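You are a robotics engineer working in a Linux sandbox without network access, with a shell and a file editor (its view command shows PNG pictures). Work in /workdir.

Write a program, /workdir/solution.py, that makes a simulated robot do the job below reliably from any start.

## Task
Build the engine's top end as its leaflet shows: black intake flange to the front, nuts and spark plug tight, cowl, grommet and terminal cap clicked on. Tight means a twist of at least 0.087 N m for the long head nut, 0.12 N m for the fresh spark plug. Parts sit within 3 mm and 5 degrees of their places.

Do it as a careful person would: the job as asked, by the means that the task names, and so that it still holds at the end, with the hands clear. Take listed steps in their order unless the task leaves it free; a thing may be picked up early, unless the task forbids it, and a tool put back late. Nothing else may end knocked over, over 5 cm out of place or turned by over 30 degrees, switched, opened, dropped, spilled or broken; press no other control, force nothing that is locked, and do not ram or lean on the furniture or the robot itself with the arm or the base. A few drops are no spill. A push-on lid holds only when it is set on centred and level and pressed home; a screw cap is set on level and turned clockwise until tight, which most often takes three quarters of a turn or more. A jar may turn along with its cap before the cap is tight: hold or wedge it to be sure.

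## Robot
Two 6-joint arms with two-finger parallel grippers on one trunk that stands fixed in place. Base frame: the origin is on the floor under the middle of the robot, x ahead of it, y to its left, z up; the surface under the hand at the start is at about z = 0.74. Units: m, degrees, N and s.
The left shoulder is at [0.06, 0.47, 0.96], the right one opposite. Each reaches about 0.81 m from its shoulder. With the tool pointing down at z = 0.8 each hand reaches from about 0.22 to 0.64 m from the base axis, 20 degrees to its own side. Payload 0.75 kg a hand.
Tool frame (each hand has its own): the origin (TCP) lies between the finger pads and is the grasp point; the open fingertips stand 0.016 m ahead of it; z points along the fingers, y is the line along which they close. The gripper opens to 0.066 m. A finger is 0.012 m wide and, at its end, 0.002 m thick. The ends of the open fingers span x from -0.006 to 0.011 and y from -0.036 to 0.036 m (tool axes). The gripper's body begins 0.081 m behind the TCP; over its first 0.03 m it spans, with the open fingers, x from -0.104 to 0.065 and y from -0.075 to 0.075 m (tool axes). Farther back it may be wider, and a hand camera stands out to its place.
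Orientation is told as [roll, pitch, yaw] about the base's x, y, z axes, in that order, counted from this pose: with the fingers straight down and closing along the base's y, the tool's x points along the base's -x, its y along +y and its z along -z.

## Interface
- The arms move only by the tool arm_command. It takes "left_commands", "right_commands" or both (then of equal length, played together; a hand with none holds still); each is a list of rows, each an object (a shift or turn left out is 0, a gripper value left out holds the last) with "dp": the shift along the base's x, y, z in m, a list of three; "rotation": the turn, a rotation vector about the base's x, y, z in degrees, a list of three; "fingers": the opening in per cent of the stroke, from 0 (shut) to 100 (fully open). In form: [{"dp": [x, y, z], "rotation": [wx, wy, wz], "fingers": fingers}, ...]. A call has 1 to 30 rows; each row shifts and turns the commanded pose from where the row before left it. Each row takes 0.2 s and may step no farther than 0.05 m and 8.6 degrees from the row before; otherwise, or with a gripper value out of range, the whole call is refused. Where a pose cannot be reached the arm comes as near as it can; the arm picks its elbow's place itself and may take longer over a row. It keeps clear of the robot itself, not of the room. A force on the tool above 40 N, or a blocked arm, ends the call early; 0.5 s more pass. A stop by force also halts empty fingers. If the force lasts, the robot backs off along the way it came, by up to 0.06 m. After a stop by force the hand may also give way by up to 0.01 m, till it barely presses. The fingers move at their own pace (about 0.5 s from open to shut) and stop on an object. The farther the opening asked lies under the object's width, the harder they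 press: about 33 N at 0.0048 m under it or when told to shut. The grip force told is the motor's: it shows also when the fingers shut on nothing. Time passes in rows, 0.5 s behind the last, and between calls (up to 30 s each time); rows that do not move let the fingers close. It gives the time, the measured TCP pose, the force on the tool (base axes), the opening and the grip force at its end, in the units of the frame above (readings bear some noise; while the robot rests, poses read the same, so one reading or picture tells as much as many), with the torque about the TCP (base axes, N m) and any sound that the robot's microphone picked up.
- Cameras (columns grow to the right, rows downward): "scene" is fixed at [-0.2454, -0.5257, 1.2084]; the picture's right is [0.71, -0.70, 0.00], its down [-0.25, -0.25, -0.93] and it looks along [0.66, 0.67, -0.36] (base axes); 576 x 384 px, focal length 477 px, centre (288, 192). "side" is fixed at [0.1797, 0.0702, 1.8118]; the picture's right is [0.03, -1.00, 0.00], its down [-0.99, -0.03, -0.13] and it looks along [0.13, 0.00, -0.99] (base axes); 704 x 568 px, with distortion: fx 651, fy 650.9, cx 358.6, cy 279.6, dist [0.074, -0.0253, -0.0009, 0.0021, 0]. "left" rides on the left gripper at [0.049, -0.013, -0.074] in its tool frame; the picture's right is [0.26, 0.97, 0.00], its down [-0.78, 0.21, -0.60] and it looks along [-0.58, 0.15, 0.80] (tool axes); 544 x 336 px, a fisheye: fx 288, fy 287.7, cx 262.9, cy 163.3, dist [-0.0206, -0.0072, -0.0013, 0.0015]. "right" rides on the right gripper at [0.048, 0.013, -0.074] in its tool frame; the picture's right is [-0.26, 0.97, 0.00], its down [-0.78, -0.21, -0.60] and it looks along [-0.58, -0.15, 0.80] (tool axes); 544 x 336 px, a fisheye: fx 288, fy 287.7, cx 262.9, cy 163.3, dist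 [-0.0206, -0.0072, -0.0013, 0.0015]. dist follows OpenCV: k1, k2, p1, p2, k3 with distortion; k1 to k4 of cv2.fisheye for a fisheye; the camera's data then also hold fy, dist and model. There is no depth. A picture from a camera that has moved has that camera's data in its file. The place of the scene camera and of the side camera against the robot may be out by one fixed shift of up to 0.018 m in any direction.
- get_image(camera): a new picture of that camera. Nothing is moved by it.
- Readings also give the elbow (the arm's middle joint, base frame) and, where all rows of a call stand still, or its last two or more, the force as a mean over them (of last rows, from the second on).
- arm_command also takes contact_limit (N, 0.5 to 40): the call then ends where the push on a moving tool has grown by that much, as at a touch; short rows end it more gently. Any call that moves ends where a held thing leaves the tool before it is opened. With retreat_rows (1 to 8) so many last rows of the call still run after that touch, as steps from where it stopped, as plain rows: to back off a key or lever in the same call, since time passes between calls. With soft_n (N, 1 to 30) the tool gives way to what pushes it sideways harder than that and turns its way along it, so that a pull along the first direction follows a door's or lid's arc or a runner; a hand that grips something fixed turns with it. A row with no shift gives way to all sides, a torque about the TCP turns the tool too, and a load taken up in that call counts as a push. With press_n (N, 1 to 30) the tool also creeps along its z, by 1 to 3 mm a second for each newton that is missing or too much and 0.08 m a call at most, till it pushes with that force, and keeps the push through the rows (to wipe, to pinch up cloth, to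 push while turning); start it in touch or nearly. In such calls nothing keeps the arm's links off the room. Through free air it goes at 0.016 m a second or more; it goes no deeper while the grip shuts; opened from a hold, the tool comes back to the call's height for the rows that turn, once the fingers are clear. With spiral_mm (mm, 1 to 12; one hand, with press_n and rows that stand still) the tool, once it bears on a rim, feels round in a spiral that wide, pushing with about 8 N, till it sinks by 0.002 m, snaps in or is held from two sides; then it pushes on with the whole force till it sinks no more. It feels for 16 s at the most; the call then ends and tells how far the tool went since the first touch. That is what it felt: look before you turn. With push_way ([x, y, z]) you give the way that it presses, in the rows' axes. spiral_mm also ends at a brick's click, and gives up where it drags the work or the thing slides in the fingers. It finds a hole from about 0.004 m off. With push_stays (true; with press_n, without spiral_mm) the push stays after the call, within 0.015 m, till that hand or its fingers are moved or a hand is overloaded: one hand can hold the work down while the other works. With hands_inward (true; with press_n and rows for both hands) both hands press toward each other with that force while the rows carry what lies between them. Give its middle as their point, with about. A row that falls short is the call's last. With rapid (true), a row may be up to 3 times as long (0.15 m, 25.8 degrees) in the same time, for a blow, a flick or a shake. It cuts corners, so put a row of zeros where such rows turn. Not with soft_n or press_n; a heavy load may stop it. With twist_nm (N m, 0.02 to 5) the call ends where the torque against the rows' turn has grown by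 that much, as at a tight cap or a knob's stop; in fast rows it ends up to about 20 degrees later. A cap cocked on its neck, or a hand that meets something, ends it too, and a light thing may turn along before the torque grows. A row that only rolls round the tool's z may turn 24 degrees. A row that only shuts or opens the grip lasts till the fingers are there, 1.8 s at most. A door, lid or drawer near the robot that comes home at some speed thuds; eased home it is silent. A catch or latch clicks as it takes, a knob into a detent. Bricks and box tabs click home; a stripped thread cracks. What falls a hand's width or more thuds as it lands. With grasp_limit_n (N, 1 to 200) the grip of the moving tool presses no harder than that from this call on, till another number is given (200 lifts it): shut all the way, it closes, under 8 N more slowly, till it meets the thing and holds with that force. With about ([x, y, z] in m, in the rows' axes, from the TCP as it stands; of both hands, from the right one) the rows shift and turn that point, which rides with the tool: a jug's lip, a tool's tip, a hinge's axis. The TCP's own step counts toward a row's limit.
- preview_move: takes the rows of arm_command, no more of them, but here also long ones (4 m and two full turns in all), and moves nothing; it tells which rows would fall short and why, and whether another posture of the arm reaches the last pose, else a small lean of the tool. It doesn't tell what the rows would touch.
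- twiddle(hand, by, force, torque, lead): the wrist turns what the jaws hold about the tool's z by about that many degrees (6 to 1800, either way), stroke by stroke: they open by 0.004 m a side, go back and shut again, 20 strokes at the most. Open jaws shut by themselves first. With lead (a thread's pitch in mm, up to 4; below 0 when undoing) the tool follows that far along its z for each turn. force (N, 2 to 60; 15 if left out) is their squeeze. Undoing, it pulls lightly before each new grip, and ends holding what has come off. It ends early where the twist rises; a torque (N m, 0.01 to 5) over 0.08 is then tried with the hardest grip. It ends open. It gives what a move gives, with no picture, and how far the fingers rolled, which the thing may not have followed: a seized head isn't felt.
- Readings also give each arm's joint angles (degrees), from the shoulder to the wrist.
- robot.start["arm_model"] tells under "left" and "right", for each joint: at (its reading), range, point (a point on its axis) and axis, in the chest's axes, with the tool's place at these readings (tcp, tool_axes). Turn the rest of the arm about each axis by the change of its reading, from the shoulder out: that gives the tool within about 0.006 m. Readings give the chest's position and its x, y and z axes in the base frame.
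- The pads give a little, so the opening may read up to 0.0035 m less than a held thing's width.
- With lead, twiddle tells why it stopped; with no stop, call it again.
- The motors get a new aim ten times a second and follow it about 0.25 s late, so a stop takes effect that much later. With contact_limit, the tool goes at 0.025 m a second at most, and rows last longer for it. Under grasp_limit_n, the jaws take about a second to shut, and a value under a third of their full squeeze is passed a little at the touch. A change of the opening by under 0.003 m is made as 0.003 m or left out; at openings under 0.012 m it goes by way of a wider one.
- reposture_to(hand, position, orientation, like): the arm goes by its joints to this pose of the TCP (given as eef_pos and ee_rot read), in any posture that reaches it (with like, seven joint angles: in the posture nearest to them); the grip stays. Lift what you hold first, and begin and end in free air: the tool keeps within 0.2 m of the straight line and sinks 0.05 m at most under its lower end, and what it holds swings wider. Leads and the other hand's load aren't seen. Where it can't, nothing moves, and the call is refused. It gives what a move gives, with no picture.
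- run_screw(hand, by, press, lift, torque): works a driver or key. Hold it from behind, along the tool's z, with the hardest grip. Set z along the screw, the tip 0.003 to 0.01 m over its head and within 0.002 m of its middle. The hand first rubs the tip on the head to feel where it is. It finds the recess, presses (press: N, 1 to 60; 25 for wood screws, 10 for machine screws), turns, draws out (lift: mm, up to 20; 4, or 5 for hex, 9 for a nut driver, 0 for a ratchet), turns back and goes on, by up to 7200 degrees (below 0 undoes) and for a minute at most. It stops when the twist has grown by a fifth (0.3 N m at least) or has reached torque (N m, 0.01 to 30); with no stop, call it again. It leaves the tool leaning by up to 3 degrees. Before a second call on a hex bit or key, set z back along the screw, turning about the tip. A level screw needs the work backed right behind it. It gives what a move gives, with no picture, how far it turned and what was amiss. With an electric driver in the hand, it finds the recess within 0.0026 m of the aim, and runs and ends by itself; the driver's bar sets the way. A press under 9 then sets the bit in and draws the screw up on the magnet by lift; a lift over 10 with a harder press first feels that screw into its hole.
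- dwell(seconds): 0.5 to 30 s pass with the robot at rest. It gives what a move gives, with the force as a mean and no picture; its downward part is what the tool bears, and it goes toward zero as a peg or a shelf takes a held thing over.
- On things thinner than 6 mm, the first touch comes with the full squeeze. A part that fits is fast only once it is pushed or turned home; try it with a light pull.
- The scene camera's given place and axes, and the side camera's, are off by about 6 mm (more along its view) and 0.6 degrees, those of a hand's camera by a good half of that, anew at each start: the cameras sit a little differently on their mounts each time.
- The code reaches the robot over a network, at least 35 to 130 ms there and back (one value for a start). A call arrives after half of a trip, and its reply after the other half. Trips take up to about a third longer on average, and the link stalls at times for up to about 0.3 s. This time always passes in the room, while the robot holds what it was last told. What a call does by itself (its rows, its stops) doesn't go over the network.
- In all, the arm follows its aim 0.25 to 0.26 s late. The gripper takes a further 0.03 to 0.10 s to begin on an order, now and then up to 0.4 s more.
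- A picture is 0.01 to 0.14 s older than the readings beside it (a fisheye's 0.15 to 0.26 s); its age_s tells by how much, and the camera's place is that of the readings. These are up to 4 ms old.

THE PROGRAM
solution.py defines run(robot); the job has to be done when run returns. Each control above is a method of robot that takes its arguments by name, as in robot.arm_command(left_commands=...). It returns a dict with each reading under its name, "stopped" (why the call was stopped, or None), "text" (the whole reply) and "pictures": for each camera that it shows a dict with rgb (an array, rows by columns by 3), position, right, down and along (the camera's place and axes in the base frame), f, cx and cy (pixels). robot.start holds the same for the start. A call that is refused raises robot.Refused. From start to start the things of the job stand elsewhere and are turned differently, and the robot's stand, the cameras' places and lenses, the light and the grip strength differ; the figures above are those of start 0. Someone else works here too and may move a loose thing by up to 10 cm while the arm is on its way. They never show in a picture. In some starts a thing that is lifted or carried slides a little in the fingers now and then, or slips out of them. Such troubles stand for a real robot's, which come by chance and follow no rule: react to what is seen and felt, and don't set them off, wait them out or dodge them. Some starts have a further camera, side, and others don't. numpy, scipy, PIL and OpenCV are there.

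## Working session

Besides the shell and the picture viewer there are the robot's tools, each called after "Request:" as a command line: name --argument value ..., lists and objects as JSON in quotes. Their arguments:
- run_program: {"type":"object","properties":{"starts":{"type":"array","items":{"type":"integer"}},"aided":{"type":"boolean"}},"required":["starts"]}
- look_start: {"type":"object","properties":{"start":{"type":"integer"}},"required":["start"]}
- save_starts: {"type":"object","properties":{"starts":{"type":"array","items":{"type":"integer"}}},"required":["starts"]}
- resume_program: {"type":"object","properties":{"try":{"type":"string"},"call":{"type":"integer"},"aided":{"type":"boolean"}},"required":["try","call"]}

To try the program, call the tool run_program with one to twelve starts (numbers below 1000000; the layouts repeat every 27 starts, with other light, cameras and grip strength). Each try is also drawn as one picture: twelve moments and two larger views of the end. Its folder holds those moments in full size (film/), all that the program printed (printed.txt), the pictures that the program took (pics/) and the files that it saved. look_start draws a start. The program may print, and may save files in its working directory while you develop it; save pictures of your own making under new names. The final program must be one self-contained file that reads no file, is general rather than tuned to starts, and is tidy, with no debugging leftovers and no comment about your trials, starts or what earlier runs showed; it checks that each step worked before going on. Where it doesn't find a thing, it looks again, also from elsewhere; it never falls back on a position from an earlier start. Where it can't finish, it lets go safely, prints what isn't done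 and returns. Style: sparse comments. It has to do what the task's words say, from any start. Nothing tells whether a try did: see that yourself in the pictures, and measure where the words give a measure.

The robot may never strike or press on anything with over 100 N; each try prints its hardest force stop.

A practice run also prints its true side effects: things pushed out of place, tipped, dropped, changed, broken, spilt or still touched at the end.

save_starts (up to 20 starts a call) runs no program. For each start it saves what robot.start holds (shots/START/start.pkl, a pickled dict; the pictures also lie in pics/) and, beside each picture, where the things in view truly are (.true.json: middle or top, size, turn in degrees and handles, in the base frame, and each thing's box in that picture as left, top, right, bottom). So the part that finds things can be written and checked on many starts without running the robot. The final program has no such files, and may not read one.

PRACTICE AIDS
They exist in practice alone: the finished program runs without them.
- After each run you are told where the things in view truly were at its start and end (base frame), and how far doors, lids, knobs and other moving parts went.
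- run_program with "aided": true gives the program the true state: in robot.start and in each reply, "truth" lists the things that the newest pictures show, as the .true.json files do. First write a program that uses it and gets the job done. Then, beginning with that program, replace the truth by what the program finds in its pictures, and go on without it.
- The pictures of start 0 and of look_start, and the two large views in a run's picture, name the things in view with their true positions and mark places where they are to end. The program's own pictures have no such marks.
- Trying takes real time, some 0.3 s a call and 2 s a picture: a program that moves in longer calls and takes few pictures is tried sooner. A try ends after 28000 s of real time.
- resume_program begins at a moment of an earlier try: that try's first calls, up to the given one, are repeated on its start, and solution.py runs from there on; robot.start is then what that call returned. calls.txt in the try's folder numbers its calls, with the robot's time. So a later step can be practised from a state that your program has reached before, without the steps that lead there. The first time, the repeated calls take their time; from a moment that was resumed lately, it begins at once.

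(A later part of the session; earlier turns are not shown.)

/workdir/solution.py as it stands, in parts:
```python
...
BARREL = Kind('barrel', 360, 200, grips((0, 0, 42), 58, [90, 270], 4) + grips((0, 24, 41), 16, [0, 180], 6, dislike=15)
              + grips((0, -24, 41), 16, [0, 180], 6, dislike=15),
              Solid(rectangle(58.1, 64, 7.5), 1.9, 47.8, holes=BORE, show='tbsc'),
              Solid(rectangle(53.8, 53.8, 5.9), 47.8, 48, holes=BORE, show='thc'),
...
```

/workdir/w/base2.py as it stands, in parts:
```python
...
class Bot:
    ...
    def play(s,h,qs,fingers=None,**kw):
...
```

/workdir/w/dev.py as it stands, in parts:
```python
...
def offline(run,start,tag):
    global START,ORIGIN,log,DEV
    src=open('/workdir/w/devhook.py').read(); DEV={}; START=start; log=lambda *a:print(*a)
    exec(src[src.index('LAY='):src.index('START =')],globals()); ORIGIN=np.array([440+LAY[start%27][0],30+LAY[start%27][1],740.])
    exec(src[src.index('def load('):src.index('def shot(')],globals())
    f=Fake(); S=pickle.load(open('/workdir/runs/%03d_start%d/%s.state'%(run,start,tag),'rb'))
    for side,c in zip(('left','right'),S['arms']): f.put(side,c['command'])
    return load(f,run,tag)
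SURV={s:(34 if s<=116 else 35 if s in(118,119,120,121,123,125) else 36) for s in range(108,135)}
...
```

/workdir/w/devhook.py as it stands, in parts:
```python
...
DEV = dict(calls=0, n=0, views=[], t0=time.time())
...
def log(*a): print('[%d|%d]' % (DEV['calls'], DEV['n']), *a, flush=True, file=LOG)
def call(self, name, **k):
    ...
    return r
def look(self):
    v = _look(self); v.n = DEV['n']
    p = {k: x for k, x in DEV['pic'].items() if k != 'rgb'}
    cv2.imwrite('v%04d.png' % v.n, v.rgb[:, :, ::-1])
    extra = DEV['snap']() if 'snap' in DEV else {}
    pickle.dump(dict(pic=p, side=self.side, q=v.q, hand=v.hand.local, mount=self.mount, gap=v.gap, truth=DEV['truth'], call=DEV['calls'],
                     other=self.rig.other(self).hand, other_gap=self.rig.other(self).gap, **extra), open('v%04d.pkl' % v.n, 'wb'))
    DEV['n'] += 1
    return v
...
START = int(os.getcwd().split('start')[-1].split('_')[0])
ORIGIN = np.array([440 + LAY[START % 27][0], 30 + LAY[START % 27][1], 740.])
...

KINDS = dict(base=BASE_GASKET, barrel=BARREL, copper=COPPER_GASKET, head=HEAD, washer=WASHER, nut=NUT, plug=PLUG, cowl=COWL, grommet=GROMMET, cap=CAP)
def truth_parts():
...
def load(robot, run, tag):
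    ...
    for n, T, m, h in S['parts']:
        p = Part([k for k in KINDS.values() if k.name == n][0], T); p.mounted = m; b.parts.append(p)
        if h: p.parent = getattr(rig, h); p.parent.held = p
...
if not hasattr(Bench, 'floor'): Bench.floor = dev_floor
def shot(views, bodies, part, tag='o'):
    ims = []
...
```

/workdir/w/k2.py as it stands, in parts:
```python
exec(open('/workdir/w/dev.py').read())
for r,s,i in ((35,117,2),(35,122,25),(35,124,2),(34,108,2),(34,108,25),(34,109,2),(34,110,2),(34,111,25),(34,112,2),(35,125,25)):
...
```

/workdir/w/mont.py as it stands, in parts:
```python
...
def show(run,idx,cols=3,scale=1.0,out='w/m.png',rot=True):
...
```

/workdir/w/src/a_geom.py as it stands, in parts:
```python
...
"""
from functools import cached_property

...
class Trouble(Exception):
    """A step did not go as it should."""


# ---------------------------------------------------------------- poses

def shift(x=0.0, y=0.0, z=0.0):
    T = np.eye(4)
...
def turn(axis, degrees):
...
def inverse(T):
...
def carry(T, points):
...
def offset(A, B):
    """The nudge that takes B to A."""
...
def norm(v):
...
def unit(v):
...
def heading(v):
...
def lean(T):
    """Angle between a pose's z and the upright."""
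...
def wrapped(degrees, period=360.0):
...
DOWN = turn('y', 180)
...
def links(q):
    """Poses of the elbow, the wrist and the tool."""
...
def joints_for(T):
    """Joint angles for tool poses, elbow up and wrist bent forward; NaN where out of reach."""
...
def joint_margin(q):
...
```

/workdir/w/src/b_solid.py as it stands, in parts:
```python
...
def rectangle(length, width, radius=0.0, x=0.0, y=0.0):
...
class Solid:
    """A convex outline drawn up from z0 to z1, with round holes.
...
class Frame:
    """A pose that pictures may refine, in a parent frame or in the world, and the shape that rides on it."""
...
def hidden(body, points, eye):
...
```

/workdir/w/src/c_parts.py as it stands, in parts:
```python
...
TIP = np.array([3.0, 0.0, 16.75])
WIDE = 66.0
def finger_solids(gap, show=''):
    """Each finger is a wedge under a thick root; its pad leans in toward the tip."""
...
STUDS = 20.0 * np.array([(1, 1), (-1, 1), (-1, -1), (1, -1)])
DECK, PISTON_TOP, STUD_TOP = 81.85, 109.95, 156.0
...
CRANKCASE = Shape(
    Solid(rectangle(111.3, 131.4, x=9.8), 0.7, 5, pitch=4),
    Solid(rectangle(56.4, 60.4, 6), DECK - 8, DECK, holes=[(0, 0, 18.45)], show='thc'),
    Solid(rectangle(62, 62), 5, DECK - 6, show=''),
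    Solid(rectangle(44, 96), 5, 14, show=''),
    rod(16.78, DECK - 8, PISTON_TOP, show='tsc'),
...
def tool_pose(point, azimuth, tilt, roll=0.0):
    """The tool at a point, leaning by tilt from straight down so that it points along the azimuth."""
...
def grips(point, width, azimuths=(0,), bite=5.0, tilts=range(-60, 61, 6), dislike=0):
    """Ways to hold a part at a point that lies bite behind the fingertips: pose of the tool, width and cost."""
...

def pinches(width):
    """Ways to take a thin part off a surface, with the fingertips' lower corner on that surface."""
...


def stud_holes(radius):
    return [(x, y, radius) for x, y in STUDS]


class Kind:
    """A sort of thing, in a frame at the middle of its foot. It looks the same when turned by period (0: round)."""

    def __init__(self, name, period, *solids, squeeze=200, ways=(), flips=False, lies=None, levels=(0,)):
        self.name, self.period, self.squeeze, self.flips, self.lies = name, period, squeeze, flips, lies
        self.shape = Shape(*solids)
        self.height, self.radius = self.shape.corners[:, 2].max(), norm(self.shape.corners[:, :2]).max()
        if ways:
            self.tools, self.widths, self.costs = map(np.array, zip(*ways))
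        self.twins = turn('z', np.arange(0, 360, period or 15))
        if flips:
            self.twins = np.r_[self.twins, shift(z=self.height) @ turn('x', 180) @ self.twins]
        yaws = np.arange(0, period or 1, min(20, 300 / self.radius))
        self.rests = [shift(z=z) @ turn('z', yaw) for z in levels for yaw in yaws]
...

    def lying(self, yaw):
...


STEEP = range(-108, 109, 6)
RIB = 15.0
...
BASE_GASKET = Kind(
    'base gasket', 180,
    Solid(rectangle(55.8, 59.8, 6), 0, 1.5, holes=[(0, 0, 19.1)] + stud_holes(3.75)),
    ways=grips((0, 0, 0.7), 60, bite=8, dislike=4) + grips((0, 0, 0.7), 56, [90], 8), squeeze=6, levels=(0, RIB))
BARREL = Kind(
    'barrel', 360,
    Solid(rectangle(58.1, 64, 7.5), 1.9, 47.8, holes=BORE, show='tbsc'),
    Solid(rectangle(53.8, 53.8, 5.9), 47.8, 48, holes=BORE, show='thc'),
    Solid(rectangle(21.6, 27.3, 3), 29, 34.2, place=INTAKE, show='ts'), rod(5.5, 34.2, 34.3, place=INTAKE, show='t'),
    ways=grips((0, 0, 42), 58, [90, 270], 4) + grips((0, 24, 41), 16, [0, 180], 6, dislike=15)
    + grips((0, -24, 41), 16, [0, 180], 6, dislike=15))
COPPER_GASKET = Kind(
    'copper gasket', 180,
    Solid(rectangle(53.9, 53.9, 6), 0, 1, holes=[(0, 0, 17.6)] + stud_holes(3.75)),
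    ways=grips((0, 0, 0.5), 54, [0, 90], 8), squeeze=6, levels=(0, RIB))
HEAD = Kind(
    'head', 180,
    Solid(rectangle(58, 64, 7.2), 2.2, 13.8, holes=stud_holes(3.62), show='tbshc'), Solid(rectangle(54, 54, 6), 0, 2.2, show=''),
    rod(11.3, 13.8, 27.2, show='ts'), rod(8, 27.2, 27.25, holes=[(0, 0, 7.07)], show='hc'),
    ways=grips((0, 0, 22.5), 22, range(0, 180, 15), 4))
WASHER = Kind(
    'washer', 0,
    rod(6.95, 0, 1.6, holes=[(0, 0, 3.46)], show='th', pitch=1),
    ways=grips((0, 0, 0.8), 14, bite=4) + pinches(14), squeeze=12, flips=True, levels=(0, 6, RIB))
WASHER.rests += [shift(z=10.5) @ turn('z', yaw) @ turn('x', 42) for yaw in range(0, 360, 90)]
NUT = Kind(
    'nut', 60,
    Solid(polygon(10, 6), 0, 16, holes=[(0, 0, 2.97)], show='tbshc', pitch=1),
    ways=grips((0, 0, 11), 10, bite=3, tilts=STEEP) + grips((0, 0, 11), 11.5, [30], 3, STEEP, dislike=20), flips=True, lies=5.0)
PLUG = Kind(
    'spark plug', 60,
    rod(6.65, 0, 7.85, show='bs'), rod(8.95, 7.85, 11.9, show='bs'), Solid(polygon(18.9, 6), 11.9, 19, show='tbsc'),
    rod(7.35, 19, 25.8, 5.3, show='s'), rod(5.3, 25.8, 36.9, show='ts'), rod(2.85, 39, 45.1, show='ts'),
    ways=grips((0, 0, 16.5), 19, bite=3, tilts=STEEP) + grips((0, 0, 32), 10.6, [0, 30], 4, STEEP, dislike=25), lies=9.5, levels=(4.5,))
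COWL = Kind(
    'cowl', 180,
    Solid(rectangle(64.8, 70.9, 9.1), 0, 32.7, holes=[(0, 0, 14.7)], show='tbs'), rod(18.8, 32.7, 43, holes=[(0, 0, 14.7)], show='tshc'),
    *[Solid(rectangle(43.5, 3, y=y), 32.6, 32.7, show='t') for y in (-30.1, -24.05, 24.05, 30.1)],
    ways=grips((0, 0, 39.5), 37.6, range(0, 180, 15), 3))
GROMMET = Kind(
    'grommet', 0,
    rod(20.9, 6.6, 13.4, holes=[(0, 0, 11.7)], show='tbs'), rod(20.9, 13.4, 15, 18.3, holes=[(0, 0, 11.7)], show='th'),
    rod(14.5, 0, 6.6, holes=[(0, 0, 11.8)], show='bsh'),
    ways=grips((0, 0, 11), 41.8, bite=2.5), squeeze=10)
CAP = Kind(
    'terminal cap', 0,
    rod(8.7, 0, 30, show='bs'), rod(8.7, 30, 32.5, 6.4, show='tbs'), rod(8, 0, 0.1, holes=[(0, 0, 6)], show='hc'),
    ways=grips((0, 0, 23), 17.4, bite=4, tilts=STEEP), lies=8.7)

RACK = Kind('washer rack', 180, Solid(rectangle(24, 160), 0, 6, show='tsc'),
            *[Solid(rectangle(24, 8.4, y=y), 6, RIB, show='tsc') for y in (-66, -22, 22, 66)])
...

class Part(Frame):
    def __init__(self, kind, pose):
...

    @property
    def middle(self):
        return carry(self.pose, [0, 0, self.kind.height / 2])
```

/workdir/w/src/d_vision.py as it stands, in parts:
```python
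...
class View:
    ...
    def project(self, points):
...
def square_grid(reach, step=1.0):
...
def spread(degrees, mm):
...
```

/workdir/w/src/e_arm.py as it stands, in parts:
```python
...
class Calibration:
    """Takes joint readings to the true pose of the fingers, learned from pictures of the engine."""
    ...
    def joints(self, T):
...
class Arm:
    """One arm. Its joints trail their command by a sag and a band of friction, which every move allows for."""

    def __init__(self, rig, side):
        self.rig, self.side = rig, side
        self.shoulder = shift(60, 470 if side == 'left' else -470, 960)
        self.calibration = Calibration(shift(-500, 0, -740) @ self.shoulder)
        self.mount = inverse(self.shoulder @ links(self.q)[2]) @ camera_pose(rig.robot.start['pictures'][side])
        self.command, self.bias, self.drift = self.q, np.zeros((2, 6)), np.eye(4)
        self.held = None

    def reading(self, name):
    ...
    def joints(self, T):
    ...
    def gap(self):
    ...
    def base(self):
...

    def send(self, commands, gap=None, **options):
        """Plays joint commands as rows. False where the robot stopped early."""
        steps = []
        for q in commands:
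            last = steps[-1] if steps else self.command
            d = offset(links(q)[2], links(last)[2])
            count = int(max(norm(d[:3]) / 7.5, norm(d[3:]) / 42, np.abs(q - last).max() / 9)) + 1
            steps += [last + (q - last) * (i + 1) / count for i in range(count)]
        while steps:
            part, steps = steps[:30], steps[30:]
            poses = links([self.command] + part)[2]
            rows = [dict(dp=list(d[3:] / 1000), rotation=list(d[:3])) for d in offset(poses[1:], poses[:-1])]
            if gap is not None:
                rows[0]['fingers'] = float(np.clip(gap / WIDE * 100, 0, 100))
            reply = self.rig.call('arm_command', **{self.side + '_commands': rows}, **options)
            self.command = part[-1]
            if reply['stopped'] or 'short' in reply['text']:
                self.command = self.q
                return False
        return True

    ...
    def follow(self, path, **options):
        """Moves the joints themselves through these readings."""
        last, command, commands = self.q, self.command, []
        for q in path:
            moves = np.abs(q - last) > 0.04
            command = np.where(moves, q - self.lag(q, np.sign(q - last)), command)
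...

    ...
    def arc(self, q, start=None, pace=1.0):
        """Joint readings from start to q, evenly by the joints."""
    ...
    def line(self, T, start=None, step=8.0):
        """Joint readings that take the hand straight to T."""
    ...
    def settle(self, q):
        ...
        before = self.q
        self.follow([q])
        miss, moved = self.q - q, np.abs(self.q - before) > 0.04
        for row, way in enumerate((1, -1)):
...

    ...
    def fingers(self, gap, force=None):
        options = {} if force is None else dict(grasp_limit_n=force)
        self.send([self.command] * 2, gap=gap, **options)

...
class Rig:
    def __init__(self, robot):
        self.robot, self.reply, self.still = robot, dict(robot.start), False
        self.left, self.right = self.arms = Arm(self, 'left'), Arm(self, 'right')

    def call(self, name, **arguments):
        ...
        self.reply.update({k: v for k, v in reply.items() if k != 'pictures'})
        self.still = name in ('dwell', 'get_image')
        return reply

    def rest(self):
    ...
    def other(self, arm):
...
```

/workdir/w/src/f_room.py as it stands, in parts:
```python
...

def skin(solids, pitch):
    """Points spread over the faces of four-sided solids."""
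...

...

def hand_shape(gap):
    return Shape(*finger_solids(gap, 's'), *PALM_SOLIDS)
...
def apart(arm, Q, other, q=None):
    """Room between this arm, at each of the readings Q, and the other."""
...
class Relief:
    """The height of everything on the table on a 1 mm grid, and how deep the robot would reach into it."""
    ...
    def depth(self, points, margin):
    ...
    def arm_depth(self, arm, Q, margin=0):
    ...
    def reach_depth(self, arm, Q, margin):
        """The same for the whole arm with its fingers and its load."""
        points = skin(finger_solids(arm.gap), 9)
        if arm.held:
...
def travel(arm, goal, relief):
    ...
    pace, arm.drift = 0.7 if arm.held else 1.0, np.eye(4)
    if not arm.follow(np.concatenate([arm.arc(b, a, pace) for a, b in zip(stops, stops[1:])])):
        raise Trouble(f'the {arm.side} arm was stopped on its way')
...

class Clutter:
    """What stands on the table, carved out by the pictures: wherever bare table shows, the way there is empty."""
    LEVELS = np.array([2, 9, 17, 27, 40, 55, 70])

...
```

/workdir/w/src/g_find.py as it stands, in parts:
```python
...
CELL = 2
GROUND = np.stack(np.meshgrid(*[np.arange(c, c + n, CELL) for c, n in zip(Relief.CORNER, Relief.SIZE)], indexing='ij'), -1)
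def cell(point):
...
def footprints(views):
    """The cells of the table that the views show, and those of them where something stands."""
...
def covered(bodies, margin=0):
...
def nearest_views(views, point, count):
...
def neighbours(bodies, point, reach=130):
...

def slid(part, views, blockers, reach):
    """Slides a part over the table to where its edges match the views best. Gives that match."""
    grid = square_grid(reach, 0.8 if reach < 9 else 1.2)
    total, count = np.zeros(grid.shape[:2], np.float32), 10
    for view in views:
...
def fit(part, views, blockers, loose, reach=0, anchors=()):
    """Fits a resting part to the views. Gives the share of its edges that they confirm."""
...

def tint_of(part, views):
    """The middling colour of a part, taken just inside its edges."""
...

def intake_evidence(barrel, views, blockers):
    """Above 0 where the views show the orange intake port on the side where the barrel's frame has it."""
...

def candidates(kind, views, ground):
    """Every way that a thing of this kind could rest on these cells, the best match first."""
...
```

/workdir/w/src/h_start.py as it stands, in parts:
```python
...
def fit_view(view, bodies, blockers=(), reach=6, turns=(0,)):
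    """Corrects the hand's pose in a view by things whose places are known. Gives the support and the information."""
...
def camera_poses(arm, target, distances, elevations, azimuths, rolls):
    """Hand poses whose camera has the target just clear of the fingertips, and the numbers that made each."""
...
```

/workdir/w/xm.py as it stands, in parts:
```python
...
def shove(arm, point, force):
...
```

```bash
cd /workdir; python - <<'E'
p='w/src/c_parts.py'; s=open(p).read()
s=s.replace('''    """A sort of thing, in a frame at the middle of its foot. It looks the same when turned by period (0: round)."""

    def __init__(self, name, period, *solids, squeeze=200, ways=(), flips=False, lies=None, levels=(0,)):
        self.name, self.period, self.squeeze, self.flips, self.lies = name, period, squeeze, flips, lies
''','''    """A sort of thing, in a frame at the middle of its foot.

    It looks the same when turned by period (0: round) or, if it flips, upside down. It may stand at any of the levels,
    or lie with its axis at the height lies. sure is the share of its edges that has to show.
    """

    def __init__(self, name, period, *solids, tint, sure, count=1, squeeze=200, ways=(), flips=False, lies=None, levels=(0,)):
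        self.name, self.period, self.squeeze, self.flips, self.lies = name, period, squeeze, flips, lies
        self.tint, self.sure, self.count = np.array(tint), sure, count
''')
s=s.replace('''        self.twins = turn('z', np.arange(0, 360, period or 15))
        if flips:
            self.twins = np.r_[self.twins, shift(z=self.height) @ turn('x', 180) @ self.twins]
''','''        self.twins = self.turns = turn('z', np.arange(0, 360, period or 15))
        if flips:
            self.twins = np.r_[self.turns, shift(z=self.height) @ turn('x', 180) @ self.turns]
''')
R=[("+ grips((0, 0, 0.7), 56, [90], 8), squeeze=6, levels=(0, RIB))","+ grips((0, 0, 0.7), 56, [90], 8) + pinches(60, 0, 30) + pinches(56, 90, 30),\n    squeeze=6, levels=(0, RIB), tint=(0, -0.5, -0.1), sure=0.6)"),
("+ grips((0, -24, 41), 16, [0, 180], 6, dislike=15))","+ grips((0, -24, 41), 16, [0, 180], 6, dislike=15),\n    tint=(-0.15, -0.03, 0.09), sure=0.52)"),
("54, [0, 90], 8), squeeze=6, levels=(0, RIB))","54, [0, 90], 8) + pinches(54, 0, 30) + pinches(54, 90, 30),\n    squeeze=6, levels=(0, RIB), tint=(-0.2, 0.25, -0.17), sure=0.6)"),
("22, range(0, 180, 15), 4))","22, range(0, 360, 15), 4), tint=(-0.15, -0.04, 0.11), sure=0.5)"),
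("+ pinches(14), squeeze=12, flips=True, levels=(0, 6, RIB))","+ pinches(14, 0, 15),\n    count=4, squeeze=12, flips=True, levels=(0, 6, RIB), tint=(0, -0.03, 0.13), sure=0.62)"),
("dislike=20), flips=True, lies=5.0)","dislike=10),\n    count=4, flips=True, lies=5.0, tint=(-0.25, 0.08, -0.35), sure=0.4)"),
("STEEP) + grips((0, 0, 32), 10.6, [0, 30], 4, STEEP, dislike=25), lies=9.5, levels=(4.5,))","STEEP) + grips((0, 0, 16.5), 21.8, [30], 3, STEEP, dislike=15)\n    + grips((0, 0, 32), 10.6, [0, 30], 4, STEEP, dislike=25),\n    lies=9.5, levels=(0, 4.7), tint=(-0.1, 0, 0.07), sure=0.44)"),
("37.6, range(0, 180, 15), 3))","37.6, range(0, 360, 15), 3), tint=(-0.9, 0.84, 0.2), sure=0.5)"),
("squeeze=10)","squeeze=10, tint=(-1.05, 0, 0.08), sure=0.55)"),
("lies=8.7)","lies=8.7, tint=(-0.45, 0.42, -0.45), sure=0.6)"),
]
for a,b in R:
    assert a in s,a
    s=s.replace(a,b)
s=s.replace("range(0, 360, 15), 4)","range(0, 180, 15), 4)").replace("range(0, 360, 15), 3)","range(0, 180, 15), 3)")
a=s.index("def pinches("); b=s.index("def stud_holes")
s=s[:a]+'''def pinches(width, azimuth, dislike):
    """Ways to take a thin part off a surface, with the fingertips' lower corner on that surface."""
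    out = []
    for tilt in range(-42, 43, 6):
        side, inset = np.copysign(1, tilt), min(4.7, 33 / (abs(tilt) + 0.1) - 0.3)
        tool = tool_pose((-side * inset, 0, 0.4), 0, tilt) @ shift(*-TIP - [side * 4.7, 0, 0])
        out.append((turn('z', azimuth) @ tool, width, dislike + 1.5 * abs(tilt)))
    return out


'''+s[b:]
a=s.index("RACK = Kind"); b=s.index("class Part(Frame)")
s=s[:a]+'''RACK_RIBS, RAIL_RIBS = (-66, -22, 22, 66), (-60, -30, 30, 60)
RACK = Kind(
    'washer rack', 180,
    Solid(rectangle(24, 160), 0, 6, show='tsc'), *[Solid(rectangle(24, 8.4, y=y), 6, RIB, show='tsc') for y in RACK_RIBS],
    tint=(-0.2, 0.1, -0.09), sure=0.46)
RAILS = Kind(
    'gasket rails', 180,
    Solid(rectangle(40, 160), 0, 6, show='tsc'), *[Solid(rectangle(40, 8, y=y), 6, RIB, show='tsc') for y in RAIL_RIBS],
    tint=(-0.2, 0.1, -0.12), sure=0.36)
BLOCK = Kind('plug block', 90, Solid(rectangle(34, 34), 0, 15.6, show='tbsc'), tint=(-0.4, 0.13, -0.14), sure=0.55)

KINDS = BARREL, COWL, BASE_GASKET, COPPER_GASKET, HEAD, GROMMET, RAILS, RACK, BLOCK, CAP, PLUG, NUT, WASHER
SHARES_GROUND = {RAILS: (BASE_GASKET, COPPER_GASKET), BASE_GASKET: (RAILS,), COPPER_GASKET: (RAILS,), PLUG: (BLOCK,), WASHER: (RACK, RAILS)}


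'''+s[b:]
s+='''
    @property
    def foot(self):
        return self.pose[2, 3]


class Seat:
    """Where a part goes. On the way down it has to pass gates, each from an upper height of its foot to a lower."""

    def __init__(self, kind, z, gates, clear=STUD_TOP, xy=(0, 0), drop=0.0, lead=None):
        self.kind, self.pose, self.gates, self.clear, self.drop, self.lead = kind, shift(*xy, z), gates, clear, drop, lead
        self.z, self.part, self.done = z, None, False


def seats():
    head, plate, plug_top = DECK + 50.5, DECK + 64.5, 198.0
    crosswise = STUDS[[0, 2, 1, 3]]
    return [Seat(BASE_GASKET, DECK, [(STUD_TOP, 150)], drop=7.5),
            Seat(BARREL, DECK + 1.5, [(STUD_TOP, 148), (PISTON_TOP, 103)]),
            Seat(COPPER_GASKET, DECK + 49.5, [(STUD_TOP, 149)], drop=10),
            Seat(HEAD, head, [(STUD_TOP, 149)]),
            *[Seat(WASHER, plate, [(STUD_TOP, 152)], xy=xy, drop=5.7) for xy in crosswise],
            *[Seat(NUT, plate + 1.6, [(STUD_TOP, 152)], xy=xy, drop=6.4, lead=1.0) for xy in crosswise],
            Seat(PLUG, 152.8, [(160, 155)], clear=165, drop=5, lead=1.25),
            Seat(COWL, 136.2, [(146.5, 141)], clear=plug_top, drop=1),
            Seat(GROMMET, 174, [(179.2, 176)], clear=plug_top, drop=2),
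            Seat(CAP, 182, [(plug_top, 191)], clear=plug_top, drop=1.7)]
'''
open(p,'w').write(s)

p='w/src/f_room.py'; s=open(p).read()
s=s[:s.index("\n\nclass Clutter")]
s=s.replace("    if not arm.follow(np.concatenate([arm.arc(b, a, pace) for a, b in zip(stops, stops[1:])])):","    if not arm.follow(np.concatenate([arm.arc(b, a, pace) for a, b in zip(stops, stops[1:]) if np.abs(a - b).max() > 0.01] or [[goal]])):")
s=s.replace("def skin(solids, pitch):","def skin(solids, pitch):").replace("def hand_shape(gap):",'''@lru_cache
def finger_skin(gap, pitch):
    return skin(finger_solids(gap), pitch)


def hand_shape(gap):''').replace("points = skin(finger_solids(arm.gap), 9)","points = finger_skin(round(arm.gap), 9)")
open(p,'w').write(s)
p='w/src/a_geom.py'; s=open(p).read()
s=s.replace("import cached_property","import cached_property, lru_cache").replace('''    """A step did not go as it should."""
''','''    """A step did not go as it should."""


class Slipped(Trouble):
    """A held part has left the fingers."""
''')
open(p,'w').write(s)

p='w/src/e_arm.py'; s=open(p).read()
s=s.replace("        self.held = None\n","        self.held, self.held_gap = None, 0.0\n")
s=s.replace('''            if reply['stopped'] or 'short' in reply['text']:
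                self.command = self.q
                return False
''','''            stopped = reply['stopped'] or 'short by' in reply['text']
            if stopped:
                self.command = self.q
            if self.held and (self.gap < self.held_gap - 4.5 or 'left the tool' in str(stopped)):
                raise Slipped(f'the {self.held.kind.name} slipped from the fingers')
            if stopped:
                return False
''')
s=s.replace('''    def send(self, commands, gap=None, **options):
        """Plays joint commands as rows. False where the robot stopped early."""
        steps = []
        for q in commands:
            last = steps[-1] if steps else self.command
            d = offset(links(q)[2], links(last)[2])
            count = int(max(norm(d[:3]) / 7.5, norm(d[3:]) / 42, np.abs(q - last).max() / 9)) + 1
            steps += [last + (q - last) * (i + 1) / count for i in range(count)]
        while steps:
            part, steps = steps[:30], steps[30:]
            poses = links([self.command] + part)[2]
            rows = [dict(dp=list(d[3:] / 1000), rotation=list(d[:3])) for d in offset(poses[1:], poses[:-1])]
            if gap is not None:
                rows[0]['fingers'] = float(np.clip(gap / WIDE * 100, 0, 100))
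            reply = self.rig.call('arm_command', **{self.side + '_commands': rows}, **options)
            self.command = part[-1]
''','''    def send(self, commands, **options):
        """Plays joint commands as rows; a plain number among them sets the fingers' gap. False where the robot stopped early."""
        steps, last = [], self.command
        for q in commands:
            if np.ndim(q) == 0:
                steps.append((last, dict(fingers=float(np.clip(q / WIDE * 100, 0, 100)))))
                continue
            d = offset(links(q)[2], links(last)[2])
            count = int(max(norm(d[:3]) / 7.9, norm(d[3:]) / 42, np.abs(q - last).max() / 9)) + 1
            steps += [(last + (q - last) * (i + 1) / count, {}) for i in range(count)]
            last = q
        while steps:
            batch, steps = steps[:30], steps[30:]
            poses = links([self.command] + [q for q, _ in batch])[2]
            rows = [dict(dp=list(d[3:] / 1000), rotation=list(d[:3]), **grip) for d, (_, grip) in zip(offset(poses[1:], poses[:-1]), batch)]
            reply = self.rig.call('arm_command', **{self.side + '_commands': rows}, **options)
            self.command = batch[-1][0]
''')
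s=s.replace('''        """Moves the joints themselves through these readings."""
        last, command, commands = self.q, self.command, []
        for q in path:
''','''        """Moves the joints themselves through these readings, with gaps among them as in send."""
        last, command, commands = self.q, self.command, []
        for q in path:
            if np.ndim(q) == 0:
                commands += [command, q]
                continue
''')
s=s.replace("        self.send([self.command] * 2, gap=gap, **options)","        self.send([gap, self.command], **options)")
s=s.replace('''    def look(self):
        self.rig.rest()''','''    def shove(self, point, force):
        """Adds this force at a point of the hand to what the soft joints press with."""
        moved = carry(self.drift @ self.calibration.hand(self.q + 0.01 * np.eye(6)), [point])[:, 0] - carry(self.hand, point)
        return self.send([self.command + self.GIVE * (moved / np.radians(0.01) / 1000 @ force)])

    def trust(self, view):
        """Takes the hand's pose as it was found in a picture."""
        self.drift = view.hand.local @ inverse(self.calibration.hand(view.q))

    def look(self):
        self.rig.rest()''')
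s=s.replace('''which every move allows for."""
''','''which every move allows for."""
    GIVE = np.array([0.3, 0.28, 0.45, 1.3, 1.2, 1.5])
''')
s=s.replace("self.robot, self.reply, self.still = robot, dict(robot.start), False","self.robot, self.reply, self.still, self.clicks = robot, dict(robot.start), False, 0")
s=s.replace("        self.still = name in ('dwell', 'get_image')\n","        self.still = name in ('dwell', 'get_image')\n        self.clicks += any('snap' in line or 'click' in line for line in reply['text'].splitlines() if line.startswith('heard'))\n")
s=s.replace('''        self.follow([q])
        miss, moved''','''        self.follow([q])
        miss, moved''')
open(p,'w').write(s)

p='w/src/g_find.py'; s=open(p).read()
a=s.index("def tint_of"); b=s.index("def intake_evidence")
s=s[:a]+'''def has_its_colour(part, views):
    """Whether the middling colour just inside a part's edges is that of its kind."""
    tints = [np.zeros((1, 3))]
    for view in views:
        edges = view.outline(part)
        P = carry(part.pose, edges[:, :3])
        side = unit(np.cross(P - view.eye, edges[:, 3:] @ part.pose[:3, :3].T))
        P = np.r_[P + 1.5 * side, P - 1.5 * side]
        tints.append(view.at(view.tints, view.project(P[hidden(part, P + 60 * unit(P - view.eye), view.eye)])))
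    wanted = part.kind.tint
    return (np.abs(np.median(np.concatenate(tints), 0) - wanted) < [0.7, 0.15, 0.12] + [0, 0.3, 0.45] * np.abs(wanted)).all()


'''+s[b:]
a=s.index("def candidates(")
s=s[:a]+'''def placements(kind, ground):
    """Every way that a thing of this kind could rest on these cells, roughly."""
    half = int(max(kind.radius, kind.height) / CELL) + 2
    i, j = cell(np.zeros(2))
    for rest in kind.rests:
        outline = covered([Part(kind, rest)])[i - half:i + half + 1, j - half:j + half + 1].astype(np.float32)
        cover = cv2.filter2D(ground.astype(np.float32), -1, outline / outline.sum(), borderType=cv2.BORDER_CONSTANT)
        points, cover = GROUND[cover > 0.5], cv2.GaussianBlur(cover, (0, 0), 2)[cover > 0.5]
        while len(points):
            point = points[cover.argmax()]
            yield shift(*point) @ rest
            others = np.abs(points - point).max(1) > 1.3 * play(kind)
            others &= (cover > cover.max() - 0.1) | (norm(points - point) > 0.8 * half * CELL)
            points, cover = points[others], cover[others]


def rests_on(part, relief):
    """Whether a part would lie on what is under it, neither sunk into it nor in the air."""
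    points = carry(part.pose, part.shape.corners * [0.6, 0.6, 1])
    return relief.depth(points, 0) < 2.5 and relief.depth(points - [0, 0, 4], 0) > 0


def detect(kind, poses, views, bodies, allowed, count=1):
    """The best things of this kind that the views show near these poses, each with the share of its edges that show."""
    slides = []
    for pose in poses:
        part = Part(kind, pose)
        score = slid(part, nearest_views(views, part.middle, 3), neighbours(bodies, part.middle, 90) * (kind is RAILS))
        if allowed(part):
            slides.append((score, part))
    fitted, hands = [], [view.hand.local for view in views]
    for _, part in sorted(slides, key=lambda s: -s[0]):
        if len(fitted) < 6 + 5 * count and sum(norm(part.middle - other.middle) < 8 for _, other in fitted) < 5:
            seen_by = nearest_views(views, part.middle, 4)
            loose = spread([6, 6, 5] if kind.height < 3 else [1.5, 1.5, 5], [3, 3, 0.6])
            fitted.append((fit(part, seen_by, neighbours(bodies, part.middle), loose) if seen_by else 0, part))
            for view, hand in zip(views, hands):
                view.hand.local = hand
    best = []
    for support, part in sorted(fitted, key=lambda f: -f[0]):
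        if support > kind.sure and all(norm((part.middle - other.middle)[:2]) > 1.5 * kind.radius for _, other in best):
            best.append((support, part))
    return best[:count]


def opened(mask, radius):
    disc = cv2.getStructuringElement(cv2.MORPH_ELLIPSE, (2 * (radius // CELL) + 1,) * 2)
    return cv2.morphologyEx(mask.astype(np.uint8), cv2.MORPH_OPEN, disc) > 0


def clutter_heights(unknown, body_front):
    """Heights to keep above, for cells that hold unknown things: wider things count as higher, and leaflets lean back."""
    x, y = np.moveaxis(GROUND, -1, 0)
    rim = (unknown[:, np.abs(y[0]) < 300].mean(1) > 0.6) & (x[:, 0] < -180)
    things = (opened(unknown, 4) & (x > x[rim, 0].max(initial=-999))).astype(np.uint8)
    heights = np.where(things, np.minimum(8 + 2.3 * CELL * cv2.distanceTransform(things, cv2.DIST_L2, 3), 60), -0.5)
    walls = cv2.morphologyEx(things * (x > 100), cv2.MORPH_CLOSE, np.ones((1, 41), np.uint8))
    walls = np.maximum.accumulate(cv2.morphologyEx(walls, cv2.MORPH_OPEN, np.ones((11, 61), np.uint8)), 0)
    heights = np.where(walls, np.clip(2.3 * CELL * np.cumsum(walls, 0), heights, 280), heights)
    heights[x < body_front] = 98
    return np.kron(heights, np.ones((CELL, CELL))).astype(np.float32)
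'''
s=s.replace('''def slid(part, views, blockers, reach):
    """Slides a part over the table to where its edges match the views best. Gives that match."""
    grid = square_grid(reach, 0.8 if reach < 9 else 1.2)
''','''def play(kind):
    return min(7 + kind.radius / 5, 14)


def slid(part, views, blockers):
    """Slides a part over the table to where its edges match the views best. Gives that match."""
    grid = square_grid(play(part.kind), play(part.kind) / 11)
''')
open(p,'w').write(s)
E
cat > w/src/j_bench.py <<'E'


# ---------------------------------------------------------------- the table

class Bench:
    """What is known of the table, and the looks that keep it known."""
    WHOLE = [(x, y) for ys in ((80, 210, 340), (-40, -150, -260)) for i, x in enumerate((-160, -30, 100)) for y in ys[::(-1) ** i]]

    def __init__(self, rig):
        self.rig, self.engine, self.things = rig, Frame(np.eye(4), CRANKCASE), []
        self.unknown, self.last_seen = np.ones(GROUND.shape[:2], bool), {}
        x = np.arange(Relief.SIZE[0]) + Relief.CORNER[0]
        self.floor = np.tile(np.clip(2.3 * (x[:, None] - 140), 70, 280), Relief.SIZE[1]).astype(np.float32)

    def bodies(self, without=()):
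        return [self.engine] + [p for p in self.things if p.parent is None and p not in without]

    def stack(self):
        return [self.engine] + [p for p in self.things if p.mounted]

    def loose(self, *kinds):
        return [p for p in self.things if p.kind in kinds and not p.mounted]

    def relief(self, without=()):
        return Relief(self.bodies(without), self.floor)

    def forget(self, part):
        self.last_seen[part.kind] = part.middle[:2]
        self.things.remove(part)

    def park(self, arm):
        if np.abs(arm.q - arm.parked).max() > 3:
            travel(arm, arm.parked, self.relief())

    def vantage(self, arm, target, distance, elevation, azimuth, relief):
        """Takes the best picture of the target that the arm can, the azimuth counted from its own side."""
        azimuth += heading(target - arm.base[:3, 3])
        poses, grid = camera_poses(arm, target, distance + np.array([0, 20, 45, 80, 130]), np.arange(20, 91, 5),
                                   azimuth + np.arange(-45, 46, 15), [0])
        Q = arm.calibration.joints(poses)
        cost = norm((grid - [distance, elevation, azimuth, 0]) / [2, 1, 1.5, 1]) + 999 * (joint_margin(Q) < 4)
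        best = np.argsort(cost)[:min(150, (cost < 999).sum())]
        if len(best):
            best = best[(relief.reach_depth(arm, Q[best], 8) == 0) & (apart(arm, Q[best], self.rig.other(arm)) > 20)]
        for i in best[:40]:
            eye = carry(poses[i], arm.mount[:3, 3])
            if norm(target[:2]) < 50 or not any(hidden(body, target[None], eye).any() for body in self.stack()):
                travel(arm, Q[i], relief)
                return arm.look()
        return None

    def learn(self, view):
        """Improves an arm's calibration by a view that shows enough of the engine."""
        stack, hand = self.stack(), view.hand.local
        if sum(len(view.outline(body, stack)) for body in stack) > 120:
            support, information = fit_view(view, stack, reach=8)
            if support > 0.6:
                view.arm.calibration.learn(view.q, view.hand.local, information)
                view.arm.trust(view)
                return True
        view.hand.local = hand
        return False

    def survey(self, spots, distance=280):
        """Looks down on these spots and takes in what stands round them."""
        views, relief = [], self.relief()
        for arm in self.rig.arms:
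            mine = [spot for spot in spots if (spot[1] > 20) == (arm.side == 'left')]
            if mine:
                self.park(self.rig.other(arm))
                arm.fingers(WIDE)
            for i, spot in enumerate(mine):
                view = self.vantage(arm, np.r_[spot, 0.0], distance, 85, 30 * (-1) ** i, relief)
                if view:
                    self.learn(view)
                    views.append(view)
        for view in views:
            view.hand.local = view.arm.calibration.hand(view.q)
        self.take_in(views, np.min([norm(GROUND - spot) for spot in spots], 0) < (999 if len(spots) > 12 else 0.4 * distance))

    def take_in(self, views, area):
        seen, taken = footprints(views)
        ground = taken & area & ~opened((taken | ~seen) & ~covered([self.engine], 6), 55)
        for kind in KINDS:
            missing = kind.count - sum(p.kind is kind for p in self.things)
            if missing:
                below = self.loose(*SHARES_GROUND.get(kind, ()))
                free = (ground | covered(below) & area) & ~covered(self.bodies(below), 4)
                surface = Relief(below, np.full(Relief.SIZE, -0.01, np.float32))

                def allowed(part):
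                    return ((kind.radius > 15 or free[cell(part.middle)]) and (kind is not WASHER or rests_on(part, surface))
                            and has_its_colour(part, nearest_views(views, part.middle, 3)))
                found = detect(kind, placements(kind, free), views, self.bodies(), allowed, missing)
                log('found', kind.name, [(round(s, 2), np.round(p.middle), round(lean(p.pose))) for s, p in found])
                self.things += [part for _, part in found]
        self.unknown = np.where(area & seen, taken, self.unknown) & ~covered(self.bodies(), 10)
        self.floor = clutter_heights(self.unknown, self.rig.left.base[0, 3] + 116)

    def searches(self, kind):
        """Ever more thorough sets of spots to look at, each with the distance to look from."""
        if kind in self.last_seen:
            yield self.last_seen.pop(kind) + 60 * np.array([(-1, -1), (-1, 1), (1, 1), (1, -1)]), 260
        yield self.WHOLE, 280
        count, _, stats, middles = cv2.connectedComponentsWithStats(opened(self.unknown, 2).astype(np.uint8))
        spots = [Relief.CORNER + CELL * middles[i, ::-1] for i in range(1, count) if 15 < stats[i, cv2.CC_STAT_AREA] < 2500]
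        spots = sorted(spots, key=norm)[:8] + [carry(p.pose, [0, y, 0])[:2] for p in self.loose(*SHARES_GROUND.get(kind, ())) for y in (-45, 45)]
        for spot in spots:
            yield spot + 12 * np.array([(-1, 0), (0, 1), (1, 0)]), 170
        yield np.add(self.WHOLE, 45), 240

    def find(self, kind):
        """The loose parts of a kind, searched for where none is known."""
        for spots, distance in () if self.loose(kind) else self.searches(kind):
            self.survey(spots, distance)
            if self.loose(kind):
                break
        return self.loose(kind)

    def examine(self, arm, part):
        """Takes close looks at a resting part and finds its pose anew."""
        kind, relief = part.kind, self.relief()
        self.park(self.rig.other(arm))
        arm.fingers(WIDE)
        views = [self.vantage(arm, part.middle, 135 + kind.radius, *way, relief) for way in ((55, 40), (80, -20))]
        views = [view for view in views if view]
        poses = [part.pose] + [shift(*part.middle[:2]) @ rest for rest in kind.rests]
        surface = Relief(self.bodies([part]), np.full(Relief.SIZE, -0.01, np.float32))
        found = detect(kind, poses, views, self.bodies([part]), lambda p: kind is not WASHER or rests_on(p, surface))
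        log('examine', kind.name, arm.side, [(round(s, 2), p.middle - part.middle, round(lean(p.pose))) for s, p in found], error_of(found and found[0][1] or part))
        if not found:
            shot(views, [part], part)
            self.forget(part)
            raise Trouble(f'the {kind.name} is no longer where it was')
        part.local = found[0][1].local
        fit(part, views, neighbours(self.bodies(), part.middle), spread(3, [2, 2, 1]))
        shot(views, [part], part)
        if kind is BARREL:
            self.find_intake(arm, part, views, relief)
        return views

    def find_intake(self, arm, barrel, views, relief):
        evidence = intake_evidence(barrel, views, self.bodies())
        for side in 0, 180, 35, 215, -35, 145:
            azimuth = wrapped(heading(barrel.pose[:, 0]) + side - heading(barrel.middle - arm.base[:3, 3]))
            if abs(evidence) < 0.25 and abs(azimuth) < 115:
                view = self.vantage(arm, barrel.middle, 180, 40, azimuth, relief)
                evidence += intake_evidence(barrel, [view] if view else [], self.bodies())
        log('intake', evidence)
        if evidence < 0:
            barrel.local = barrel.local @ turn('z', 180)
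E
cat > w/src/k_plan.py <<'E'


# ---------------------------------------------------------------- choosing grips

def effort(arm, tools, widths, rise, near, far):
    """The cost of having the tool at each of these poses, and of lifting it from there.

    The fingers must not reach into the relief near and should keep some way from the relief far.
    """
    Q = arm.calibration.joints(tools)
    margin = np.minimum(joint_margin(Q), joint_margin(arm.calibration.joints(shift(z=rise) @ tools)))
    cost = np.maximum(12 - margin, 0) ** 1.5 * 0.6 + np.maximum(np.abs(Q[..., 3]) - 45, 0) * 0.1 + np.abs(Q[..., 5]) * 0.02
    cost = np.where((margin > 0) & (tools[..., 2, 2] < -0.2), cost, np.inf)
    for width in np.unique(widths):
        at = np.isfinite(cost) & (widths == width)
        if at.any():
            points = carry(tools[at], finger_skin(min(round(width) + 7, WIDE), 4))
            cost[at] += (15 * near.depth(points, 0) + 2 * far.depth(points, 2) + 0.6 * far.depth(points, 6)
                         + 6 * near.arm_depth(arm, Q[at]) + 0.6 * near.arm_depth(arm, Q[at], 10))
    return cost


def over_a_stroke(cost):
    """For costs at turns of 15 degrees: the worst on the way from each to 60 degrees clockwise of it."""
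    return np.max([np.roll(cost, k, 0) for k in range(5)], 0)


EVERY_15 = turn('z', np.arange(0, 360, 15))


class Planner:
    """Finds the cheapest way to bring a part to its seat, at once or by setting it down for a new grip."""
    REGRIP = 35

    def __init__(self, bench, part, seat):
        self.bench, self.part, self.seat, self.kind = bench, part, seat, part.kind
        self.clear = bench.relief([part])

    def at_seat(self, arm, tools, widths):
        """The poses that the seat allows, and the cost of each with each of these grips."""
        seat, bench = self.seat, self.bench
        pose = shift(z=seat.drop) @ seat.pose
        poses = pose @ (EVERY_15 if seat.lead else self.kind.turns)
        near = Relief(bench.bodies([self.part]) + [Part(self.kind, pose)] * (self.kind.radius > 15), bench.floor)
        far = self.clear if self.kind.radius < 15 else bench.relief([self.part] + bench.stack())
        cost = effort(arm, poses[:, None] @ tools, widths, seat.clear + 16 - pose[2, 3], near, far)
        return poses, over_a_stroke(cost) if seat.lead else cost

    def at_rest(self, arm):
        poses = self.part.pose @ self.kind.twins
        near = self.bench.relief() if self.kind.radius > 15 else self.clear
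        return effort(arm, poses[:, None] @ self.kind.tools, self.kind.widths, 40, near, self.clear) + self.kind.costs

    def stages(self):
        """Places to set the part down, each as the poses that come to the same."""
        kind, bench = self.kind, self.bench
        if kind.height < 3:
            ribs = {RACK: RACK_RIBS, RAILS: RAIL_RIBS} if kind is WASHER else {RAILS: (-45, 45)}
            others = [p for p in bench.things if p is not self.part and p.kind not in (RACK, RAILS)]
            for pose in (holder.pose @ shift(0, y, RIB) for holder in bench.loose(*ribs) for y in ribs[holder.kind]):
                if all(norm(p.middle - pose[:3, 3]) > p.kind.radius + kind.radius + 6 for p in others):
                    yield shift(*pose[:3, 3]) @ turn('z', heading(pose[:, 0])) @ kind.turns
            if kind is not WASHER:
                return
        room = cv2.distanceTransform((self.clear.heights < 1).astype(np.uint8), cv2.DIST_L2, 3)
        for x, y in np.ndindex(5, 10):
            points = square_grid(24, 8).reshape(-1, 2).astype(int) + (55 * x - 150, 60 * y - 260)
            gaps = room[tuple((points - Relief.CORNER).T)]
            if gaps.max() > kind.radius + 28:
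                spot = shift(*points[np.minimum(gaps, kind.radius + 50).argmax()])
                yaws = range(0, 360, 45) if kind is BARREL else (0, 30) if kind.period == 60 else (0,)
                yield from (spot @ turn('z', yaw) @ kind.turns for yaw in yaws)
                if kind.lies and not kind.flips:
                    yield from (spot @ kind.lying(yaw) @ kind.turns for yaw in range(0, 360, 60))

    def at_stage(self, arm, poses, tools, widths):
        return effort(arm, poses[:, None] @ tools, widths, 30, self.clear, self.clear)

    def first_leg(self):
        """The cost of the whole way, and for its first leg the arm, the grip, the part's twin and the stage, if any."""
        arms, kind = self.bench.rig.arms, self.kind
        start = np.array([self.at_rest(arm) for arm in arms])
        end = np.array([self.at_seat(arm, kind.tools, kind.widths)[1].min(0) for arm in arms])
        options = [(start.min(1) + end, None)]
        if options[0][0].min() > self.REGRIP + 15:
            for poses in self.stages():
                middle = np.array([self.at_stage(arm, poses, kind.tools, kind.widths).min(0) for arm in arms])
                options.append((start.min(1) + middle + (middle + kind.costs + end).min() + self.REGRIP, poses))
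        cost, stage = min(options, key=lambda option: option[0].min())
        side, way = np.unravel_index(cost.argmin(), cost.shape)
        log('plan', kind.name, arms[side].side, 'cost %.0f direct %.0f' % (cost.min(), options[0][0].min()), 'pick %.0f' % start[side, :, way].min(), 'way', way, 'w', kind.widths[way], 'tilt %.0f' % lean(kind.tools[way] @ DOWN), '' if stage is None else 'stage %s lean %.0f' % (stage[0, :3, 3].round(), lean(stage[0])))
        return cost.min(), arms[side], way, kind.twins[start[side, :, way].argmin()], stage
E
python - <<'E'
p='/workdir/w/src/e_arm.py'; s=open(p).read()
s=s.replace("        self.calibration = Calibration(shift(-500","        s = 1 if side == 'left' else -1\n        self.parked = joints_for(inverse(self.shoulder) @ tool_pose((330, s * 370, 1040), -s * 20, 3))\n        self.calibration = Calibration(shift(-500")
s=s.replace("        self.shoulder = shift(60, 470 if side == 'left' else -470, 960)\n        s = 1 if side == 'left' else -1\n","        s = 1 if side == 'left' else -1\n        self.shoulder = shift(60, s * 470, 960)\n")
open(p,'w').write(s)
p='/workdir/w/devhook.py'; s=open(p).read()
a=s.index("KINDS = dict"); b=s.index("def shot(")
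s=s[:a]+'''NAMED = dict(base=BASE_GASKET, barrel=BARREL, copper=COPPER_GASKET, head=HEAD, washer=WASHER, nut=NUT, plug=PLUG, cowl=COWL, grommet=GROMMET, cap=CAP)
def kind_of(n): return NAMED.get(n.split()[0] if 'gasket' in n else n.split()[-1])
def error_of(part):
    c = [(np.array(t['centre']) * 1e3 - ORIGIN, t) for t in DEV.get('truth') or [] if kind_of(t['name']) is part.kind]
    if not c: return 'unseen'
    p, t = min(c, key=lambda c: norm(c[0] - part.middle)); mid = carry(part.pose, [-3 * (part.kind is BARREL), 0, part.kind.height / 2])
    return 'TRUE%s err%s yaw %.0f tilt %s' % (p.round(), (mid - p).round(1), wrapped(heading(part.pose[:, 0]) - t['yaw'] - 90, part.kind.period or 1), t.get('tilt', 0))
def save(bench, tag, seats=()):
    S = dict(calls=DEV['calls'], n=DEV['n'], arms=[dict(shoulder=a.calibration.shoulder, values=a.calibration.values, sights=a.calibration.sights, mount=a.mount, command=a.command, bias=a.bias, drift=a.drift, held_gap=a.held_gap) for a in bench.rig.arms],
             parts=[(p.kind.name, p.local, p.mounted, p.parent and p.parent.side) for p in bench.things], unknown=bench.unknown, seats=[(s.done, s.part and bench.things.index(s.part)) for s in seats])
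    pickle.dump(S, open('%s.state' % tag, 'wb')); log('SAVED', tag)
def load(robot, run, tag):
    S = pickle.load(open('/workdir/runs/%03d_start%d/%s.state' % (run, START, tag), 'rb')); rig = Rig.__new__(Rig)
    rig.robot, rig.reply, rig.still, rig.clicks = robot, dict(robot.start), False, 0; rig.arms = []
    for side, c in zip(('left', 'right'), S['arms']):
        s = 1 if side == 'left' else -1
        a = Arm.__new__(Arm); a.rig, a.side, a.shoulder = rig, side, shift(60, s * 470, 960); a.parked = joints_for(inverse(a.shoulder) @ tool_pose((330, s * 370, 1040), -s * 20, 3))
        a.calibration = Calibration(c['shoulder']); a.calibration.values = c['values']; a.calibration.sights = c['sights']
        a.mount, a.command, a.bias, a.drift, a.held, a.held_gap = c['mount'], c['command'], c['bias'], c['drift'], None, c.get('held_gap', 0); rig.arms.append(a)
    rig.left, rig.right = rig.arms; DEV['calls'] = S['calls']; b = Bench(rig)
    for n, T, m, h in S['parts']:
        p = Part([k for k in KINDS if k.name == n][0], T); p.mounted = m; b.things.append(p)
        if h: p.parent = getattr(rig, h); p.parent.held = p
    if 'unknown' in S: b.unknown = S['unknown']; b.floor = clutter_heights(b.unknown, rig.left.base[0, 3] + 116); DEV['n'] = S['n']
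    b.seats = seats()
    for s, (done, i) in zip(b.seats, S.get('seats', ())): s.done, s.part = done, None if i is None else b.things[i]
    return b
'''+s[b:]
open(p,'w').write(s)
p='/workdir/w/dev.py'; s=open(p).read()
s=s.replace("KINDS = dict(","NAMED = dict(").replace("KINDS.values()","KINDS").replace("src.index('def load(')","src.index('NAMED = ')")
s=s.replace("    return load(f,run,tag)","    globals()['shot']=lambda *a,**k:None\n    return load(f,run,tag)")
open(p,'w').write(s)
E
cat > w/u4.py <<'E'
exec(open('w/dev.py').read())
cv2.setNumThreads(1)
for s in map(int,sys.argv[1:]):
    b,V=survey(s); t=time.time(); truth=b.things; b.things=[]; log=lambda *a:None
    b.take_in(V,np.ones(GROUND.shape[:2],bool)); out=''
    for q in truth+[Part(RACK, shift(-155, -225)), Part(BLOCK, shift(-25, -150)), Part(RAILS, shift(-135, 225))]:
        c=[p for p in b.things if p.kind is q.kind]; p=min(c,key=lambda p:norm(q.middle-p.middle)) if c else None
        if p is None or norm(q.middle-p.middle)>3.5 or abs(min(lean(p.pose),180-lean(p.pose))-lean(q.pose))>15: out+=' | %s %s %s'%(q.kind.name,q.middle.round(),'none' if p is None else '%s lean %.0f/%.0f'%((p.middle-q.middle).round(),lean(p.pose),lean(q.pose)))
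    print(s,len(b.things),'%.0fs'%(time.time()-t),out,flush=True)
    pickle.dump(([(p.kind.name,p.local) for p in b.things],b.unknown),open('/tmp/det%d.pkl'%s,'wb'))
E
export OMP_NUM_THREADS=1 OPENBLAS_NUM_THREADS=1; python w/u4.py 110
```

```text
110 19 189s  | washer [-155. -203.   16.] [  3. -32.  -5.] lean 31/0 | washer [-152. -235.    7.] [-0. -0.  4.] lean 31/0
```

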